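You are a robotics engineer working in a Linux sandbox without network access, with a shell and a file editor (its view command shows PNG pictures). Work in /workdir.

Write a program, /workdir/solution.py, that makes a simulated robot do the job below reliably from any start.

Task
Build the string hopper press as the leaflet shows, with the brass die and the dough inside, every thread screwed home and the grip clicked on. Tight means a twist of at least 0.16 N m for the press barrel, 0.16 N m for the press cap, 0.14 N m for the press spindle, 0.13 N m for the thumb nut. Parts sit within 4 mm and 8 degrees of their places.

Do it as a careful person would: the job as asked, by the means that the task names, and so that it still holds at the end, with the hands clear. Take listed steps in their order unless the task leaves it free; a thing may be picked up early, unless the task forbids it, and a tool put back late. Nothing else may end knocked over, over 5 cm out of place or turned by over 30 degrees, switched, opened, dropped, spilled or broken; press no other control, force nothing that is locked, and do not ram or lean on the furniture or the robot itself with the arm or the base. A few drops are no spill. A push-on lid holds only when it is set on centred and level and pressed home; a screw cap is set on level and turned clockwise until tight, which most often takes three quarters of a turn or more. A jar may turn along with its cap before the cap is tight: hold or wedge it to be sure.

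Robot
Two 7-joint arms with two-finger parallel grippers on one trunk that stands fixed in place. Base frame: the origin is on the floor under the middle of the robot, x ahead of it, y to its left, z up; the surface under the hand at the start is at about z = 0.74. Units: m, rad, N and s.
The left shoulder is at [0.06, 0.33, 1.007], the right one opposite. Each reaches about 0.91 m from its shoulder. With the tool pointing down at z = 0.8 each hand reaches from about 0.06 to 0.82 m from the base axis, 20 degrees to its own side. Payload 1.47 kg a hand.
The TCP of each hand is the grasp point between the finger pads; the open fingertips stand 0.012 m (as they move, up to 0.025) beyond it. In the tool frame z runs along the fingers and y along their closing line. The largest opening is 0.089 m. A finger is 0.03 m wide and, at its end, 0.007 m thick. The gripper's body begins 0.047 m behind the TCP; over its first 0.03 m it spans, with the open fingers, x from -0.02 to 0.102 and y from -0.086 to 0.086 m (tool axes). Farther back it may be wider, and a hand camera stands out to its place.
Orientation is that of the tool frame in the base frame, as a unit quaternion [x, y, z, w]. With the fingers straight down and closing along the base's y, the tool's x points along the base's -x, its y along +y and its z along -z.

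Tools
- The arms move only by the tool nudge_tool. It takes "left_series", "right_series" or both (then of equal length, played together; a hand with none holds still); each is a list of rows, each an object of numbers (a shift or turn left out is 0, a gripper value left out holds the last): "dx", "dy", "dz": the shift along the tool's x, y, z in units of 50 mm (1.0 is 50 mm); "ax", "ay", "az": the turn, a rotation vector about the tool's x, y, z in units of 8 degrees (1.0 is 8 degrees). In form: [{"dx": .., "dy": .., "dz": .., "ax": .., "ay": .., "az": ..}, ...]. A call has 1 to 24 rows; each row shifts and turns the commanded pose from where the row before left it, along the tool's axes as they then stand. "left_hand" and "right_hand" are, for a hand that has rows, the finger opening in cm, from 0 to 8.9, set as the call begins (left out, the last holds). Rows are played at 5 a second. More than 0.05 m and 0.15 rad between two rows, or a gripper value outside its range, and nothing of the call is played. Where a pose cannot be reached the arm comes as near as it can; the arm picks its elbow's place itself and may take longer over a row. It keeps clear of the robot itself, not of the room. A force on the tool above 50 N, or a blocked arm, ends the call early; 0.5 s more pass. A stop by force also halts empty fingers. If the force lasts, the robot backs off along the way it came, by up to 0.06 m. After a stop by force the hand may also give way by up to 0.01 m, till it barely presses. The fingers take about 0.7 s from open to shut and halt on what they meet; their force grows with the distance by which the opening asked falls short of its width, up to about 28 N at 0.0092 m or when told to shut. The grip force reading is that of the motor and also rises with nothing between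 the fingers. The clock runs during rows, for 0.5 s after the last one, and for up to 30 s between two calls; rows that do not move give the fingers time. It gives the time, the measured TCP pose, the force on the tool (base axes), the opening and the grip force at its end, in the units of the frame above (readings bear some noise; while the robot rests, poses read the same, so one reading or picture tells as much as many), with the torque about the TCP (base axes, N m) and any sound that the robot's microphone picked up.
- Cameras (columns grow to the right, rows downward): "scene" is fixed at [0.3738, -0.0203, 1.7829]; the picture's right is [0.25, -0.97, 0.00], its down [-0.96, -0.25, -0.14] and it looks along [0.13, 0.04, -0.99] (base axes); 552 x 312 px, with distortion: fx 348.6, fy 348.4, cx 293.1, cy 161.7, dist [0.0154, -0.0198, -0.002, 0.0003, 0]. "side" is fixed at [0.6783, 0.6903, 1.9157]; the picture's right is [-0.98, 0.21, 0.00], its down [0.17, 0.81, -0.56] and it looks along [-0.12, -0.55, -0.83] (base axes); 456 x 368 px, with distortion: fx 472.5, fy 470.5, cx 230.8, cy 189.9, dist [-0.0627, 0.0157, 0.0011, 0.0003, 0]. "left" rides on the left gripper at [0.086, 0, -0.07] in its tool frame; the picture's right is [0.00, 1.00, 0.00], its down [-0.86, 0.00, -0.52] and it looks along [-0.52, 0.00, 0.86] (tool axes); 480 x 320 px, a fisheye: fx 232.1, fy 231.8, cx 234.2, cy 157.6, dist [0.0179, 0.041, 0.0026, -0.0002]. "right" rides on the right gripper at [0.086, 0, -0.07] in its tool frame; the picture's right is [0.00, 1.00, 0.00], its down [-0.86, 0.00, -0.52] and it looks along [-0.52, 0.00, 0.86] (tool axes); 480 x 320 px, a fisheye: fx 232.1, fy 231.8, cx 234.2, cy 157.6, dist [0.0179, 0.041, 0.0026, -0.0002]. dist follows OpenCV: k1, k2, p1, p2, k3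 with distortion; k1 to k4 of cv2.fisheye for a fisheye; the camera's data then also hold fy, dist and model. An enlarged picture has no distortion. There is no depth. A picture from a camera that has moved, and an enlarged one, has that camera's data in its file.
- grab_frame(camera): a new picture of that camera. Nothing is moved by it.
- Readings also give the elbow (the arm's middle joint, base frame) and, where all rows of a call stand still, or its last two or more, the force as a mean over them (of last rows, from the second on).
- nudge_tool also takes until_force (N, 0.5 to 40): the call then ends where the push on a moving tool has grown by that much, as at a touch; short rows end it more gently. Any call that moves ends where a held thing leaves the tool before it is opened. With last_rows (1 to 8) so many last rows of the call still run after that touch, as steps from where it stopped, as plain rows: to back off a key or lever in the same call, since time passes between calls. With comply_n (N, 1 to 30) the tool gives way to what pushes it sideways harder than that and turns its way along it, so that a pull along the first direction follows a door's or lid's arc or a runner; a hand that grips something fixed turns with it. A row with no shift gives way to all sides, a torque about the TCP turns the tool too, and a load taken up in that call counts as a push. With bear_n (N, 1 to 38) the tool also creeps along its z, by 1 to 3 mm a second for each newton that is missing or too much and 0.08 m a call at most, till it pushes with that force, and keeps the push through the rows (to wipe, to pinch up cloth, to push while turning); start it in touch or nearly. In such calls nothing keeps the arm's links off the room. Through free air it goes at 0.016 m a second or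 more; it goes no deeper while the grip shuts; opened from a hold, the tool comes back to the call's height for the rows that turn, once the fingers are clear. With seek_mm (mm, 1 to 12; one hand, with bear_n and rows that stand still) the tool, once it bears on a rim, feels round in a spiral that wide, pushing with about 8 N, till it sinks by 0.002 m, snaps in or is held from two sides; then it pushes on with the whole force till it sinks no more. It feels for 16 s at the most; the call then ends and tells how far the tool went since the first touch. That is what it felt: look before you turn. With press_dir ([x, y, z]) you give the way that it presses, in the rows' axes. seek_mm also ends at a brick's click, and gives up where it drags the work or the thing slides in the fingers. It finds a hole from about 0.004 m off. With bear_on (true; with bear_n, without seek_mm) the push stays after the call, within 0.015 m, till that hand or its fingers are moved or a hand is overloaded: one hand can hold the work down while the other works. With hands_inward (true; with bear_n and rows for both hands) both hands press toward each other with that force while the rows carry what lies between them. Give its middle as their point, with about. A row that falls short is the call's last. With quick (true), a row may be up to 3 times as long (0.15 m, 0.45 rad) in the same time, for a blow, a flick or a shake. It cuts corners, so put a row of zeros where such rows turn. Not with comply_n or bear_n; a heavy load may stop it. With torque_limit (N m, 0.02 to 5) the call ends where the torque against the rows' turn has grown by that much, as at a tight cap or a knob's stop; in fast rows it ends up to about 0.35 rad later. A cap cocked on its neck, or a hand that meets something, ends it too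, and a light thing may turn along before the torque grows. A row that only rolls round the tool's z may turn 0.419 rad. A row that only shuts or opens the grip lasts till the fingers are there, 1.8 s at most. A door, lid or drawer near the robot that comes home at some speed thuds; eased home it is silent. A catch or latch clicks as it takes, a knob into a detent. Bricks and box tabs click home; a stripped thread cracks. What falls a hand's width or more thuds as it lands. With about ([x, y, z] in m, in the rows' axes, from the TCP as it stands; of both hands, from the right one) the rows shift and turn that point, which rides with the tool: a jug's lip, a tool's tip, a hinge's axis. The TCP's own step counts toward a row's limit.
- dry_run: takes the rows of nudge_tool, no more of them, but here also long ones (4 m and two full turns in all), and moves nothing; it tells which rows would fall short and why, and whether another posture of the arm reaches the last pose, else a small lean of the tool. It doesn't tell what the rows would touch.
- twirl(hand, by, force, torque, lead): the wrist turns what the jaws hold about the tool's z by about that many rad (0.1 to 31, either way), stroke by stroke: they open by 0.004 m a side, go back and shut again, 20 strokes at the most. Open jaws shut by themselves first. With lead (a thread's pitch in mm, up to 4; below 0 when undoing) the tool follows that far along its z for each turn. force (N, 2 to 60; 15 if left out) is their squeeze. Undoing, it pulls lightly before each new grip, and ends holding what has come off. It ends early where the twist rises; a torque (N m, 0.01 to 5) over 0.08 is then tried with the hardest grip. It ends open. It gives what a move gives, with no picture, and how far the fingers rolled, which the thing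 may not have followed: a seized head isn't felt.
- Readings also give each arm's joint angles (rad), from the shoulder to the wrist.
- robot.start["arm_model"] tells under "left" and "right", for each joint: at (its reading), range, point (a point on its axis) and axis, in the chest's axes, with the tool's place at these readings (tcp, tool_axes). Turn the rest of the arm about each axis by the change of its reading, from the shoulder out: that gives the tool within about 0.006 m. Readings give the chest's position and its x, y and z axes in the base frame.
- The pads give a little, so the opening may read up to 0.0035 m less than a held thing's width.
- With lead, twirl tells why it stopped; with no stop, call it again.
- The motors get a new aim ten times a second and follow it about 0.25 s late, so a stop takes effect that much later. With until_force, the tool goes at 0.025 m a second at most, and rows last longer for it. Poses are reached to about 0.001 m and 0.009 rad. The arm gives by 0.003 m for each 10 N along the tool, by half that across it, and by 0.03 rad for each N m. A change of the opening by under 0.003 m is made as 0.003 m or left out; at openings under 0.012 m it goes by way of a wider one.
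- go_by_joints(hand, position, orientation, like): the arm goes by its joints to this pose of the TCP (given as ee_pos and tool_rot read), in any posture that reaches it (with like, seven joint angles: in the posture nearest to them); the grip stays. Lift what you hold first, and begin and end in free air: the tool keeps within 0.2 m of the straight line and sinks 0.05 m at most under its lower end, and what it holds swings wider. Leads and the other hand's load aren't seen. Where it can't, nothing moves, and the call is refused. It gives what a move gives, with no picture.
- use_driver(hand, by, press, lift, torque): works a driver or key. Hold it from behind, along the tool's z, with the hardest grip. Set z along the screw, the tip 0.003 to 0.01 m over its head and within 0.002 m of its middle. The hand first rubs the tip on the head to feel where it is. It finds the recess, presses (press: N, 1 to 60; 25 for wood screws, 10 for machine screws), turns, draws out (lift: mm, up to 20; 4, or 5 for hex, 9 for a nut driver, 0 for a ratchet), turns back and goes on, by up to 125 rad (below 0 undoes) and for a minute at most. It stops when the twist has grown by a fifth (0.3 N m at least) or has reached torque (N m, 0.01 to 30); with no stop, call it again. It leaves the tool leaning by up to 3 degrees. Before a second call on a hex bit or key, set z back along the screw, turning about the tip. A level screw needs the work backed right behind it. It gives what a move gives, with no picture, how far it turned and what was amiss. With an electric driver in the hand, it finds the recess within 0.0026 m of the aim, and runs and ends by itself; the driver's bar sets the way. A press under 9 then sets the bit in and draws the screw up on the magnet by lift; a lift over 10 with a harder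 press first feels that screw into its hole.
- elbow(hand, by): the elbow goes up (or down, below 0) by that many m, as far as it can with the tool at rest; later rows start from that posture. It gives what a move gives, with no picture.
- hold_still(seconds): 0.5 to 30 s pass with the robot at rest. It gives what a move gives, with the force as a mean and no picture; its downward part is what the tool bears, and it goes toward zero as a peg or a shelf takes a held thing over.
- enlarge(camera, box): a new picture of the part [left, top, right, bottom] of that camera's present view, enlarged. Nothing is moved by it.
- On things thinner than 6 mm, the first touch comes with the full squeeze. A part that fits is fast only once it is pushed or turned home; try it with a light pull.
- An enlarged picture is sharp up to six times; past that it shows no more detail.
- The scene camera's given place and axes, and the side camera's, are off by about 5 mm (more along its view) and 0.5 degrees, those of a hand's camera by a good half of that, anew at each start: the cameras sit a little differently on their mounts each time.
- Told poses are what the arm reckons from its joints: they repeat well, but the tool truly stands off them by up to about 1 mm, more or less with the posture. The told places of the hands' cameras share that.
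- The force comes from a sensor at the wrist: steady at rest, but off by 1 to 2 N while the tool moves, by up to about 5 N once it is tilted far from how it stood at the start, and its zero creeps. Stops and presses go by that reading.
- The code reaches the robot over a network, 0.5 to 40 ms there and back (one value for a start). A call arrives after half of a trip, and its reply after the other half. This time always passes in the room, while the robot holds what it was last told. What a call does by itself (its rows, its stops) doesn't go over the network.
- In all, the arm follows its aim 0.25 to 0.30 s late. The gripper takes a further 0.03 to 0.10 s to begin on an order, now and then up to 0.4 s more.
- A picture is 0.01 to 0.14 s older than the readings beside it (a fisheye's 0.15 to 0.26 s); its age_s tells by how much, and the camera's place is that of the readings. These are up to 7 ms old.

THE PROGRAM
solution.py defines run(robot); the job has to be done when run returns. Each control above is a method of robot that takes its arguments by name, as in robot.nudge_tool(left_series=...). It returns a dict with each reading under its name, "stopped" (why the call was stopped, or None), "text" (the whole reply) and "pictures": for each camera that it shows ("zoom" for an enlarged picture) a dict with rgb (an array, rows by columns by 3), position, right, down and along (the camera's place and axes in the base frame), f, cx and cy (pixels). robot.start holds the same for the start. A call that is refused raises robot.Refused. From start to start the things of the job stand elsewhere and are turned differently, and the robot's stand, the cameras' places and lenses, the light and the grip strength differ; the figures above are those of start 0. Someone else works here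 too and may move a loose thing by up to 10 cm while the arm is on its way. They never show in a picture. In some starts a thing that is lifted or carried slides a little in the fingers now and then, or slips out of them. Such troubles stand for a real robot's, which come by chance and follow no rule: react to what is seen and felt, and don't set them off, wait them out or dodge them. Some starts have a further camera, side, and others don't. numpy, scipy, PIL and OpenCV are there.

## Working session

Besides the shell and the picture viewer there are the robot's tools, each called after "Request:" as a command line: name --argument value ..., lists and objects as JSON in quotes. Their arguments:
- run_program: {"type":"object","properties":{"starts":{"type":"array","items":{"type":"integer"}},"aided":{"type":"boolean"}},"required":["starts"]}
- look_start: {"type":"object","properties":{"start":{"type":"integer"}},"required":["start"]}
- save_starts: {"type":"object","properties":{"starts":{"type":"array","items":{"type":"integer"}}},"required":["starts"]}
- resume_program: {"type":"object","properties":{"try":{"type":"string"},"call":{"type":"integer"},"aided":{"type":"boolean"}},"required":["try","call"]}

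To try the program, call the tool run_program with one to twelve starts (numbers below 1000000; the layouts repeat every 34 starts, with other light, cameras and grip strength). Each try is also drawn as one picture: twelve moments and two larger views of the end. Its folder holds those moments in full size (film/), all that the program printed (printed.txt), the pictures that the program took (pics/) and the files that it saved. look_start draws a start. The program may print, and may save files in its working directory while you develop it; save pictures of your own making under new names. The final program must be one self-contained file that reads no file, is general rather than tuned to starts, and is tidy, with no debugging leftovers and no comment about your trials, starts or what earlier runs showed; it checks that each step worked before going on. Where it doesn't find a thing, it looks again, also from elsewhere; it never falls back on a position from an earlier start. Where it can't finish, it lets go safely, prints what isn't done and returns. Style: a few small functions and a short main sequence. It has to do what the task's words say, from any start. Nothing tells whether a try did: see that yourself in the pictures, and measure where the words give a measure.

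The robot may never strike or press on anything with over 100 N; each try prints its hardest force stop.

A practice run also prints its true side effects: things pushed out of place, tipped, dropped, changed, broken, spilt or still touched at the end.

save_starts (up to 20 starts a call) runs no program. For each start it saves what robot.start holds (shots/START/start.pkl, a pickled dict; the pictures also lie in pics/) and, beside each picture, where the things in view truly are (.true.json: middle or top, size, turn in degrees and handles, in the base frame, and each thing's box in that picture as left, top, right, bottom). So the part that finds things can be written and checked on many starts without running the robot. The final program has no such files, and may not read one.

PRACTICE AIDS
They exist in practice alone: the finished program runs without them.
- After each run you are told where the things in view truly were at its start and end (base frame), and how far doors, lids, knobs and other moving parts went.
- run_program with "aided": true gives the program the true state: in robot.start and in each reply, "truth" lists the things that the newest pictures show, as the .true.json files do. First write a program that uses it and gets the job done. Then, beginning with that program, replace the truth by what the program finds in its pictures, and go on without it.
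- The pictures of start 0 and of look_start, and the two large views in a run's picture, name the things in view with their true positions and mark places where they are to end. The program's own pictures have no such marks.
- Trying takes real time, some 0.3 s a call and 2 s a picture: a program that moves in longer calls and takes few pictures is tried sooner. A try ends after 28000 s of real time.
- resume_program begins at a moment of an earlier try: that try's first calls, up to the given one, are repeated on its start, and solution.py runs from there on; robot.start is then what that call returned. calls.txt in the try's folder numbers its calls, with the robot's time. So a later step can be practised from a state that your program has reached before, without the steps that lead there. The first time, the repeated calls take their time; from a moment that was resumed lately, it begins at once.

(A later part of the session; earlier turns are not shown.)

Request:
run_program --starts '[41,50,55,65]' --aided true

```text
start 41: the program crashed; ended at 3 s after 3 calls; force stops 0; side effects: none; picture: runs/022_start41/film.png
truly, at the start (base frame, m): press stand middle [0.688, 0.049, 0.796], turned 85.0 degrees; brass die middle [0.58, 0.238, 0.757], turned -90.0 degrees; rice dough roll middle [0.722, 0.353, 0.772], turned 45.0 degrees; press piston middle [0.653, 0.178, 0.76], turned 160.0 degrees; press crank middle [0.506, 0.232, 0.759], turned 58.0 degrees; press barrel middle [0.751, 0.209, 0.792], turned 89.0 degrees; press cap middle [0.673, -0.092, 0.767], turned 24.0 degrees; press spindle middle [0.799, -0.081, 0.761], turned 6.0 degrees; thumb nut middle [0.61, -0.262, 0.749], turned 166.0 degrees; crank grip middle [0.737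, -0.279, 0.751], turned 96.0 degrees; beech board middle [0.663, 0.07, 0.757], turned -91.0 degrees; steel star die middle [0.578, 0.307, 0.757], turned 89.0 degrees
truly, at the end (base frame, m): press stand middle [0.688, 0.049, 0.796], turned 85.0 degrees; brass die middle [0.58, 0.238, 0.757], turned -90.0 degrees; rice dough roll middle [0.722, 0.353, 0.772], turned 45.0 degrees; press piston middle [0.653, 0.178, 0.76], turned 160.0 degrees; press crank middle [0.506, 0.232, 0.759], turned 58.0 degrees; press barrel middle [0.751, 0.209, 0.792], turned 89.0 degrees; press cap middle [0.673, -0.092, 0.767], turned 24.0 degrees; press spindle middle [0.799, -0.081, 0.761], turned 6.0 degrees; thumb nut middle [0.61, -0.262, 0.749], turned 166.0 degrees; crank grip middle [0.737, -0.279, 0.751], turned 96.0 degrees; steel star die middle [0.578, 0.307, 0.757], turned 89.0 degrees; beech board middle [0.663, 0.07, 0.757], turned -91.0 degrees
Traceback (most recent call last):
  File "solution.py", line 559, in run
    v,_=arm.look_from(np.array([0.67,y,BOARD_TOP]),0.27,[0.45*Z]); keep('survey',arm,v)
        ~~~~~~~~~~~~~^^^^^^^^^^^^^^^^^^^^^^^^^^^^^^^^^^^^^^^^^^^^
  File "solution.py", line 546, in look_from
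    return self.look(point, radius), offsets[chosen // 12]
           ~~~~~~~~~^^^^^^^^^^^^^^^
  File "solution.py", line 537, in look
    blockers = {**self.cell.places, hand_shape(round(self.opening / MM))[0]: self.tool}
                                                     ^^^^^^^^^^^^
  File "solution.py", line 396, in opening
    return float(self.read("gripper_width"))
                 ~~~~~~~~~^^^^^^^^^^^^^^^^^
  File "solution.py", line 388, in read
    return np.array(self.cell.reading[f"{self.name}_{key}"])
                    ~~~~~~~~~~~~~~~~~^^^^^^^^^^^^^^^^^^^^^^
KeyError: 'left_gripper_width'

start 50: the program crashed; ended at 3 s after 3 calls; force stops 0; side effects: none; picture: runs/022_start50/film.png
truly, at the start (base frame, m): press stand middle [0.613, -0.047, 0.796], turned -90.0 degrees; brass die middle [0.523, 0.088, 0.757], turned 90.0 degrees; rice dough roll middle [0.721, 0.178, 0.772], turned 161.0 degrees; press piston middle [0.638, 0.161, 0.76], turned 83.0 degrees; press crank middle [0.72, -0.297, 0.762], turned 57.0 degrees; press barrel middle [0.741, 0.098, 0.777], turned -93.0 degrees; press cap middle [0.62, -0.227, 0.767], turned 1.0 degrees; press spindle middle [0.756, -0.019, 0.762], turned -164.0 degrees; thumb nut middle [0.653, -0.366, 0.75], turned 178.0 degrees; crank grip middle [0.684, -0.389, 0.751], turned -93.0 degrees; beech board middle [0.613, -0.047, 0.757], turned -90.0 degrees
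truly, at the end (base frame, m): press stand middle [0.613, -0.047, 0.796], turned -90.0 degrees; brass die middle [0.523, 0.088, 0.757], turned 90.0 degrees; rice dough roll middle [0.721, 0.178, 0.772], turned 161.0 degrees; press piston middle [0.638, 0.161, 0.76], turned 83.0 degrees; press crank middle [0.72, -0.297, 0.762], turned 57.0 degrees; press barrel middle [0.741, 0.098, 0.777], turned -93.0 degrees; press cap middle [0.62, -0.227, 0.767], turned 1.0 degrees; press spindle middle [0.756, -0.019, 0.762], turned -164.0 degrees; thumb nut middle [0.653, -0.366, 0.75], turned 178.0 degrees; crank grip middle [0.684, -0.389, 0.751], turned -93.0 degrees; steel star die middle [0.523, 0.188, 0.757], turned 90.0 degrees; beech board middle [0.613, -0.047, 0.757], turned -90.0 degrees
Traceback (most recent call last):
  File "solution.py", line 559, in run
    v,_=arm.look_from(np.array([0.67,y,BOARD_TOP]),0.27,[0.45*Z]); keep('survey',arm,v)
        ~~~~~~~~~~~~~^^^^^^^^^^^^^^^^^^^^^^^^^^^^^^^^^^^^^^^^^^^^
  File "solution.py", line 546, in look_from
    return self.look(point, radius), offsets[chosen // 12]
           ~~~~~~~~~^^^^^^^^^^^^^^^
  File "solution.py", line 537, in look
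    blockers = {**self.cell.places, hand_shape(round(self.opening / MM))[0]: self.tool}
                                                     ^^^^^^^^^^^^
  File "solution.py", line 396, in opening
    return float(self.read("gripper_width"))
                 ~~~~~~~~~^^^^^^^^^^^^^^^^^
  File "solution.py", line 388, in read
    return np.array(self.cell.reading[f"{self.name}_{key}"])
                    ~~~~~~~~~~~~~~~~~^^^^^^^^^^^^^^^^^^^^^^
KeyError: 'left_gripper_width'

start 55: the program crashed; ended at 3 s after 3 calls; force stops 0; side effects: none; picture: runs/022_start55/film.png
truly, at the start (base frame, m): press stand middle [0.603, -0.006, 0.796], turned -91.0 degrees; brass die middle [0.528, 0.158, 0.757], turned -53.0 degrees; rice dough roll middle [0.684, 0.34, 0.76], turned 176.0 degrees; press piston middle [0.623, 0.152, 0.76], turned -145.0 degrees; press crank middle [0.62, -0.253, 0.762], turned -68.0 degrees; press barrel middle [0.72, 0.129, 0.777], turned 163.0 degrees; press cap middle [0.604, -0.135, 0.767], turned -17.0 degrees; press spindle middle [0.685, -0.158, 0.788], turned 89.0 degrees; thumb nut middle [0.669, -0.32, 0.75], turned -4.0 degrees; crank grip middle [0.504, -0.144, 0.761], turned 177.0 degrees; beech board middle [0.603, -0.006, 0.757], turned -91.0 degrees; steel star die middle [0.518, 0.231, 0.757], turned 89.0 degrees
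truly, at the end (base frame, m): press stand middle [0.603, -0.006, 0.796], turned -91.0 degrees; brass die middle [0.528, 0.158, 0.757], turned -53.0 degrees; rice dough roll middle [0.684, 0.34, 0.76], turned 176.0 degrees; press piston middle [0.623, 0.152, 0.76], turned -145.0 degrees; press crank middle [0.62, -0.253, 0.762], turned -68.0 degrees; press barrel middle [0.72, 0.129, 0.777], turned 163.0 degrees; press cap middle [0.604, -0.135, 0.767], turned -17.0 degrees; press spindle middle [0.685, -0.158, 0.788], turned 89.0 degrees; thumb nut middle [0.669, -0.32, 0.75], turned -4.0 degrees; crank grip middle [0.504, -0.144, 0.761], turned 177.0 degrees; steel star die middle [0.518, 0.231, 0.757], turned 89.0 degrees; beech board middle [0.603, -0.006, 0.757], turned -91.0 degrees
Traceback (most recent call last):
  File "solution.py", line 559, in run
    v,_=arm.look_from(np.array([0.67,y,BOARD_TOP]),0.27,[0.45*Z]); keep('survey',arm,v)
        ~~~~~~~~~~~~~^^^^^^^^^^^^^^^^^^^^^^^^^^^^^^^^^^^^^^^^^^^^
  File "solution.py", line 546, in look_from
    return self.look(point, radius), offsets[chosen // 12]
           ~~~~~~~~~^^^^^^^^^^^^^^^
  File "solution.py", line 537, in look
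    blockers = {**self.cell.places, hand_shape(round(self.opening / MM))[0]: self.tool}
                                                     ^^^^^^^^^^^^
  File "solution.py", line 396, in opening
    return float(self.read("gripper_width"))
                 ~~~~~~~~~^^^^^^^^^^^^^^^^^
  File "solution.py", line 388, in read
    return np.array(self.cell.reading[f"{self.name}_{key}"])
                    ~~~~~~~~~~~~~~~~~^^^^^^^^^^^^^^^^^^^^^^
KeyError: 'left_gripper_width'

start 65: the program crashed; ended at 3 s after 3 calls; force stops 0; side effects: none; picture: runs/022_start65/film.png
truly, at the start (base frame, m): press stand middle [0.656, 0.012, 0.796], turned -91.0 degrees; brass die middle [0.496, 0.157, 0.753], turned 58.0 degrees; rice dough roll middle [0.711, 0.31, 0.772], turned 173.0 degrees; press piston middle [0.711, 0.222, 0.76], turned -128.0 degrees; press crank middle [0.723, -0.303, 0.758], turned -27.0 degrees; press barrel middle [0.743, 0.151, 0.792], turned 89.0 degrees; press cap middle [0.647, -0.153, 0.767], turned 136.0 degrees; press spindle middle [0.742, -0.1, 0.762], turned 19.0 degrees; thumb nut middle [0.633, -0.321, 0.749], turned 37.0 degrees; crank grip middle [0.514, -0.196, 0.761], turned 2.0 degrees; steel star die middle [0.569, 0.248, 0.757], turned 89.0 degrees; beech board middle [0.656, 0.012, 0.757], turned -91.0 degrees
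truly, at the end (base frame, m): press stand middle [0.656, 0.012, 0.796], turned -91.0 degrees; brass die middle [0.496, 0.157, 0.753], turned 58.0 degrees; rice dough roll middle [0.711, 0.31, 0.772], turned 173.0 degrees; press piston middle [0.711, 0.222, 0.76], turned -128.0 degrees; press crank middle [0.723, -0.303, 0.758], turned -27.0 degrees; press barrel middle [0.743, 0.151, 0.792], turned 89.0 degrees; press cap middle [0.647, -0.153, 0.767], turned 136.0 degrees; press spindle middle [0.742, -0.1, 0.762], turned 19.0 degrees; thumb nut middle [0.633, -0.321, 0.749], turned 37.0 degrees; crank grip middle [0.514, -0.196, 0.761], turned 2.0 degrees; steel star die middle [0.569, 0.248, 0.757], turned 89.0 degrees; beech board middle [0.656, 0.012, 0.757], turned -91.0 degrees
Traceback (most recent call last):
  File "solution.py", line 559, in run
    v,_=arm.look_from(np.array([0.67,y,BOARD_TOP]),0.27,[0.45*Z]); keep('survey',arm,v)
        ~~~~~~~~~~~~~^^^^^^^^^^^^^^^^^^^^^^^^^^^^^^^^^^^^^^^^^^^^
  File "solution.py", line 546, in look_from
    return self.look(point, radius), offsets[chosen // 12]
           ~~~~~~~~~^^^^^^^^^^^^^^^
  File "solution.py", line 537, in look
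    blockers = {**self.cell.places, hand_shape(round(self.opening / MM))[0]: self.tool}
                                                     ^^^^^^^^^^^^
  File "solution.py", line 396, in opening
    return float(self.read("gripper_width"))
                 ~~~~~~~~~^^^^^^^^^^^^^^^^^
  File "solution.py", line 388, in read
    return np.array(self.cell.reading[f"{self.name}_{key}"])
                    ~~~~~~~~~~~~~~~~~^^^^^^^^^^^^^^^^^^^^^^
KeyError: 'left_gripper_width'
```

```bash
cd /workdir; ls runs | tail -4; ls runs/022_start41
```

```text
022_start41
022_start50
022_start55
022_start65
calls.txt
film
film.png
pics
printed.txt
solution.py
```

```bash
cd /workdir; ls; ls src dev runs; wc -l src/* dev/*.py
```

```text
__pycache__
dev
pics
runs
shots
solution.py
src
start0
dev:
base.py
build.sh
collect.py
e.py
e1.py
e2.py
e3.py
e4.py
e5.py
e6.py
e7.py
kin.py
lib0.py
m.png
m2.png
montage.py
off.py
shape.py
t.py
truth.py

runs:
003_start1
004_start0
005_start0
006_start0
007_start24
008_start0
008_start16
008_start29
008_start7
009_start24
010_start24
011_start24
012_start24
013_start24
014_start24
015_start24
016_start24
017_start24
018_start24
019_start24
020_start24
021_start24
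022_start41
022_start50
022_start55
022_start65

src:
00_head.py
10_shapes.py
15_things.py
20_vision.py
30_arm.py
   90 src/00_head.py
  120 src/10_shapes.py
   89 src/15_things.py
   45 src/20_vision.py
  202 src/30_arm.py
   90 dev/base.py
   39 dev/collect.py
    2 dev/e.py
   16 dev/e1.py
   12 dev/e2.py
   32 dev/e3.py
   29 dev/e4.py
   32 dev/e5.py
   11 dev/e6.py
    6 dev/e7.py
   36 dev/kin.py
   46 dev/lib0.py
   13 dev/montage.py
   13 dev/off.py
   18 dev/shape.py
   11 dev/t.py
   14 dev/truth.py
  966 total
```

```bash
cd /workdir; cat src/00_head.py src/10_shapes.py src/15_things.py
```

```text
"""Builds the string hopper press.

The hand cameras find each thing by fitting its known shape to their pictures. The heavy stand is
slid into reach of both arms. Each part is picked (and set down again if it needs turning over),
measured in the fingers, set on by feel, screwed or clicked home, and checked by sight.
"""
import itertools
from dataclasses import dataclass, field
from functools import cache, cached_property

import cv2
import numpy as np
from scipy import ndimage
from scipy.spatial.transform import Rotation

MM = 0.001
DEG = np.pi / 180
X, Y, Z = np.eye(3)
TABLE_TOP, BOARD_TOP = 0.74, 0.75


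class Trouble(Exception):
    """A step that did not work."""


# ---------------------------------------------------------------- poses (4 x 4 matrices, or stacks of them)

def norm(vectors):
    return np.sqrt(np.einsum("...i,...i", vectors, vectors))


def unit(vectors):
    return vectors / (norm(vectors)[..., None] + 1e-12)


def turn(vectors):
    return Rotation.from_rotvec(vectors).as_matrix()


def pose(place=(0, 0, 0), axes=np.eye(3)):
    result = np.zeros(np.broadcast_shapes(np.shape(place)[:-1], np.shape(axes)[:-2]) + (4, 4))
    result[..., :3, :3], result[..., :3, 3], result[..., 3, 3] = axes, place, 1
    return result


def frame(z, x=(0.8, 0.6, 0.01)):
    """Axes with this z and, as nearly as can be, this x."""
    y = unit(np.cross(z, x))
    return np.column_stack([np.cross(y, unit(z)), y, unit(z)])


def heading(angles):
    return np.stack([np.cos(angles), np.sin(angles), np.zeros_like(angles)], axis=-1)


def spins(count):
    """Turns about z, evenly spaced."""
    return pose(axes=turn(np.arange(count)[:, None] * Z * 2 * np.pi / count))


def apply(matrix, points):
    if matrix.ndim == 2:
        return points @ matrix[:3, :3].T + matrix[:3, 3]
    return points @ matrix[..., :3, :3].swapaxes(-1, -2) + matrix[..., None, :3, 3]


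def inverse(matrix):
    return np.linalg.inv(matrix)


def shifted(matrix, shift):
    return pose(shift) @ matrix


def turned(matrix, vector, about):
    return pose(about, turn(vector)) @ shifted(matrix, -about)


def angle_between(a, b):
    return np.arccos(np.clip(np.sum(unit(a) * unit(b), axis=-1), -1, 1))


def turn_between(a, b):
    """The rotation vector, in the axes of pose a, that leads to pose b."""
    return Rotation.from_matrix(a[..., :3, :3].swapaxes(-1, -2) @ b[..., :3, :3]).as_rotvec()


def spaced(a, b, step):
    """Points from a to b, at most step apart."""
    return np.linspace(a, b, int(np.ceil(np.linalg.norm(np.subtract(b, a)) / step)) + 1)


# ---------------------------------------------------------------- shapes (sizes given in mm)

def circle(radius, height, step):
    count = int(2 * np.pi * radius / step) + 1
    return radius * heading(np.arange(count) * 2 * np.pi / count) + height * Z


def straight_edge(a, b, step):
    points = spaced(a, b, step)
    return (points[1:] + points[:-1]) / 2, unit(np.diff(points, axis=0))


class Lathed:
    """A solid of revolution; its profile lists (radius, height) from the bottom round to the top."""

    def __init__(self, *profile, x=0.0):
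        self.profile, self.centre = np.array(profile) * MM, X * x * MM
        self.faces = list(zip(self.profile, self.profile[1:]))
        self.hulls = [self.centre + np.vstack([circle(r, z, r / 5 + 1e-6) for r, z in face]) for face in self.faces]
        section = np.zeros(np.int32(np.max(profile, axis=0)[::-1] * 5 + 200), np.uint8)
        cv2.fillPoly(section, [np.int32(np.array(profile) * 40 + [0, 800])], 1, shift=3)
        outside, inside = ndimage.distance_transform_edt(1 - section), ndimage.distance_transform_edt(section)
        self.table = (outside - np.maximum(inside - 1, 0)) * 0.2 * MM

    def distance(self, points):
        local = (points - self.centre) * 5000
        row, column = local[..., 2] + 100.5, norm(local[..., :2]) + 0.5
        i, j = np.clip(row, 0, len(self.table) - 1), np.minimum(column, self.table.shape[1] - 1)
        return self.table[i.astype(int), j.astype(int)] + np.hypot(row - i, column - j) / 5000

    def skin(self, step):
        return self.centre + np.vstack([circle(r, z, step) for a, b in self.faces for r, z in spaced(a, b, step)[1:]])

    def edges(self, eye, step):
        """Points on the rims and on the outline as seen from eye, and the edge's direction there."""
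        eye = eye - self.centre
        for r, z in np.unique(self.profile[self.profile[:, 0] > 0], axis=0):
            ring = circle(r, z, step)
            yield self.centre + ring, unit(np.cross(Z, ring))
        for (r0, z0), (r1, z1) in self.faces:
            reach = (z1 - z0) * np.hypot(eye[0], eye[1])
            lean = (z1 - z0) * r0 + (r1 - r0) * (eye[2] - z0)
            if abs(lean) < reach:
                for out in heading(np.arctan2(eye[1], eye[0]) + np.array([-1, 1]) * np.arccos(lean / reach)):
                    yield straight_edge(self.centre + r0 * out + z0 * Z, self.centre + r1 * out + z1 * Z, step)


class Block:
    """A box that spans these ranges. A hollow one is the room left free in another solid."""

    def __init__(self, x, y, z):
        self.low, self.high = np.sort([x, y, z]).T * MM
        self.hulls = [np.array(list(itertools.product(*zip(self.low, self.high))))]

    def distance(self, points):
        beyond = np.maximum(self.low - points, points - self.high)
        return norm(np.maximum(beyond, 0)) + np.minimum(beyond.max(axis=-1), 0)

    def skin(self, step):
        points = np.array(list(itertools.product(*(spaced(a, b, step) for a, b in zip(self.low, self.high)))))
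        return points[self.distance(points) > -1e-6]

    def edges(self, eye, step):
        for a, b in itertools.combinations(self.hulls[0], 2):
            if np.sum(a != b) == 1:
                yield straight_edge(a, b, step)


@dataclass(eq=False)
class Thing:
    """A rigid shape. Its marks are shapes that only lend it edges; its leans are the ways it may
    rest, as turns (degrees) about its x and y; it looks the same in so many turns about z (0: all)."""
    name: str
    stuff: str
    solids: list
    marks: list = ()
    leans: list = ((0, 0),)
    folds: int = 0

    @cached_property
    def hull(self):
        return np.vstack([hull for solid in self.solids for hull in solid.hulls])

    @cached_property
    def middle(self):
        return (self.hull.min(axis=0) + self.hull.max(axis=0)) / 2

    @cached_property
    def radius(self):
        return norm(self.hull - self.middle).max()

    @cached_property
    def skin(self):
        return np.vstack([solid.skin(self.radius / 4) for solid in self.solids])

    def distance(self, points):
        return np.min([solid.distance(points) for solid in self.solids], axis=0)

    def edges(self, eye, step):
        edges = (edge for shape in (*self.solids, *self.marks) for edge in shape.edges(eye, step))
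        return map(np.vstack, zip(*edges))

    def resting(self, axes, place):
        """The pose with these axes in which it rests on that place."""
        lowest = np.min(self.hull @ axes[..., 2, :, None], axis=-2)
        return pose(place - (axes @ self.middle) * (X + Y) - lowest * Z, axes)


def distance_to(things, points, limit=0.06):
    """How far the points are from the nearest of these things (a dict of poses), up to a limit."""
    result = np.full(points.shape[:-1], limit)
    low, high = points.reshape(-1, 3).min(axis=0), points.reshape(-1, 3).max(axis=0)
    for thing, where in things.items():
        middle, reach = apply(where, thing.middle), thing.radius + limit
        if norm(middle - np.clip(middle, low, high)) < reach:
            near = norm(points - middle) < reach
            result[near] = np.minimum(result[near], thing.distance(apply(inverse(where), points[near])))
    return result


# ---------------------------------------------------------------- the things of the job (mm, upright)

@dataclass(eq=False)
class Part(Thing):
    """A part to be mounted. It can be pinched at bands (radius, from, to) round its axis. Its
    underside meets the press at the height entry over the stand's foot, is lowered in the fingers
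    to sunk, comes to rest at seat and ends at home, with so much twist (N m) if it has a thread."""
    bands: list = ()
    entry: float = 0
    sunk: float = 0
    seat: float = 0
    home: float = 0
    pitch: float = 0
    twist: float = 0


def tilts(*degrees):
    return [(angle, 0) for angle in degrees]


TABLE = Thing("table", "wood", [Block((-2000, 2000), (-2000, 2000), (-40, 0))])
BOARD = Thing("board", "wood", [Block((-150, 150), (-300, 300), (0, 10))])
SOCKET = Thing("socket", "wood", [Lathed((6.5, 0), (21, 0), (21, 24), (6.5, 24), (6.5, 0))])
LEAFLET = Thing("leaflet", "pale", [Block((0, 100), (-212, 212), (0, 305))])
STAND = Thing("stand", "iron", [
    Lathed((0, 0), (80, 0), (80, 6), (0, 6)),
    Lathed((20.2, 68), (40, 68), (40, 80), (24.2, 80), (24.2, 92), (20.2, 92), (20.2, 68))])
LEGS = Thing("stand's legs", "iron", [Lathed((0, 6), (75, 6), (75, 48), (46, 77), (0, 77))])
STAR_DIE = Thing("star die", "pale", [Lathed((0, 0), (19.8, 0), (19.8, 6), (24, 6), (24, 14), (0, 14))],
                 leans=tilts(0, 25))

DIE = Part("brass die", "brass", STAR_DIE.solids, leans=tilts(0, 25, 50, 90, 155, 180),
           bands=[(24, 6, 14)], entry=92, sunk=86, seat=86, home=86)
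BARREL = Part("barrel", "brass",
              [Lathed((25, 0), (29, 0), (29, 17.5), (24.4, 24), (24.4, 85), (21.5, 85), (21.5, 20), (25, 20), (25, 0))],
              leans=tilts(0, 94, 180), bands=[(24.4, 25, 85)],
              entry=100, sunk=84.5, seat=84.5, home=80, pitch=1.5, twist=0.23)
DOUGH = Part("dough", "pale", [Lathed((0, 0), (17, 0), (20, 3), (20, 41), (17, 44), (0, 44))],
             leans=tilts(0, 20, 90), bands=[(20, 3, 41)], entry=165, sunk=147, seat=100, home=100)
PISTON = Part("piston", "brass", [Lathed((0, 0), (20.5, 0), (20.5, 6), (7, 6), (7, 20), (0, 20))],
              leans=tilts(0, 25, 50, 133, 180), bands=[(7, 7, 20), (20.5, 0, 6)],
              entry=165, sunk=157, seat=144, home=144)
CAP = Part("cap", "brass",
           [Lathed((24.6, 0), (28.6, 0), (28.6, 17), (12, 17), (12, 34), (6.2, 34), (6.2, 12), (24.6, 12), (24.6, 0))],
           leans=tilts(0, 25, 45, 90, 135, 180), bands=[(12, 19, 33), (28.6, 0, 17)],
           entry=165, sunk=159, seat=159, home=153, pitch=2, twist=0.23)
SPINDLE = Part("spindle", "pale", [
    Lathed((0, 0), (5.7, 0), (5.7, 38), (12.5, 38), (12.5, 51), (0, 51)),
    Block((-5, 5), (-5, 5), (51, 63)), Lathed((0, 63), (3, 63), (3, 76), (0, 76))],
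    leans=tilts(0, 66, 80, 105), folds=4, bands=[(12.5, 38, 51), (5.7, 0, 38)],
    entry=187, sunk=177, seat=177, home=165, pitch=3, twist=0.21)
PIN = 57.7
CRANK = Part("crank", "brass", [
    Lathed((0, 0), (10.4, 0), (10.4, 11.5), (0, 11.5)), Block((9, 50), (-5.7, 5.7), (0, 8.6)),
    Lathed((0, 0), (9.2, 0), (9.2, 8), (3.8, 8), (3.8, 24), (0, 24), x=PIN)],
    marks=[Block((-5.4, 5.4), (-5.4, 5.4), (10, 11.5))],
    leans=[*tilts(0, 25, -25, 45, -45, 90, -90), (0, 15), (0, -15), (0, 35), (0, -35), (180, -12)], folds=1,
    bands=[(10.4, 0, 11.5)], entry=240.5, sunk=217, seat=217, home=217)
NUT = Part("thumb nut", "brass", [Lathed((0, 10), (3, 10), (3, 0), (10.6, 0), (10.6, 10.5), (7.6, 18), (0, 18))],
           leans=tilts(0, 25, 90, 155, 180), bands=[(10.8, 0, 10.5)],
           entry=240.5, sunk=235, seat=235, home=229, pitch=1, twist=0.19)
GRIP = Part("grip", "red",
            [Lathed((0, 15), (4.2, 15), (4.2, 0), (9, 0), (11.3, 8), (11.3, 27), (9, 34), (0, 34))],
            leans=tilts(0, 70, 90, 110, 180), bands=[(11.2, 8, 27)], entry=241, sunk=228, seat=226, home=225)
PARTS = (DIE, BARREL, DOUGH, PISTON, CAP, SPINDLE, CRANK, NUT, GRIP)


def fingertip(opening):
    """How far the fingertips stand beyond the TCP."""
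    return np.sqrt(0.055**2 - (opening / 2 - 0.0089)**2) - 0.030


@cache
def hand_shape(opening):
    """The gripper at an opening in whole mm, in the tool's frame, and the points that stand for it."""
    tip, half = fingertip(opening * MM) / MM, opening / 2
    fingers, bulk = [], [Block((-22, 22), (-52, 52), (-80, -44))]
    for side in (-1, 1):
        fingers += [Block((-15.5, 15.5), (side * half, side * (half + 7)), (tip - 10, tip)),
                    Block((-15.5, 15.5), (side * half, side * (half + 13)), (tip - 38, tip - 10))]
        bulk += [Block((-16, 16), (side * (half + 6), side * (half + 22)), (tip - 52, tip - 38)),
                 Block((-8, 8), (side * (half + 15), side * (55 + 0.35 * opening)), (-75, -30))]
    behind = [Block((-58, 37), (-45, 45), (-150, -80)), Block((40, 104), (-20, 20), (-105, -50))]
    fine = np.vstack([block.skin(5.3 * MM) for block in fingers])
    coarse = np.vstack([block.skin(17 * MM) for block in bulk + behind])
    margins = np.r_[np.zeros(len(fine)), np.full(len(coarse), 5 * MM)]
    return Thing("hand", "iron", fingers + bulk), np.vstack([fine, coarse]), margins
```

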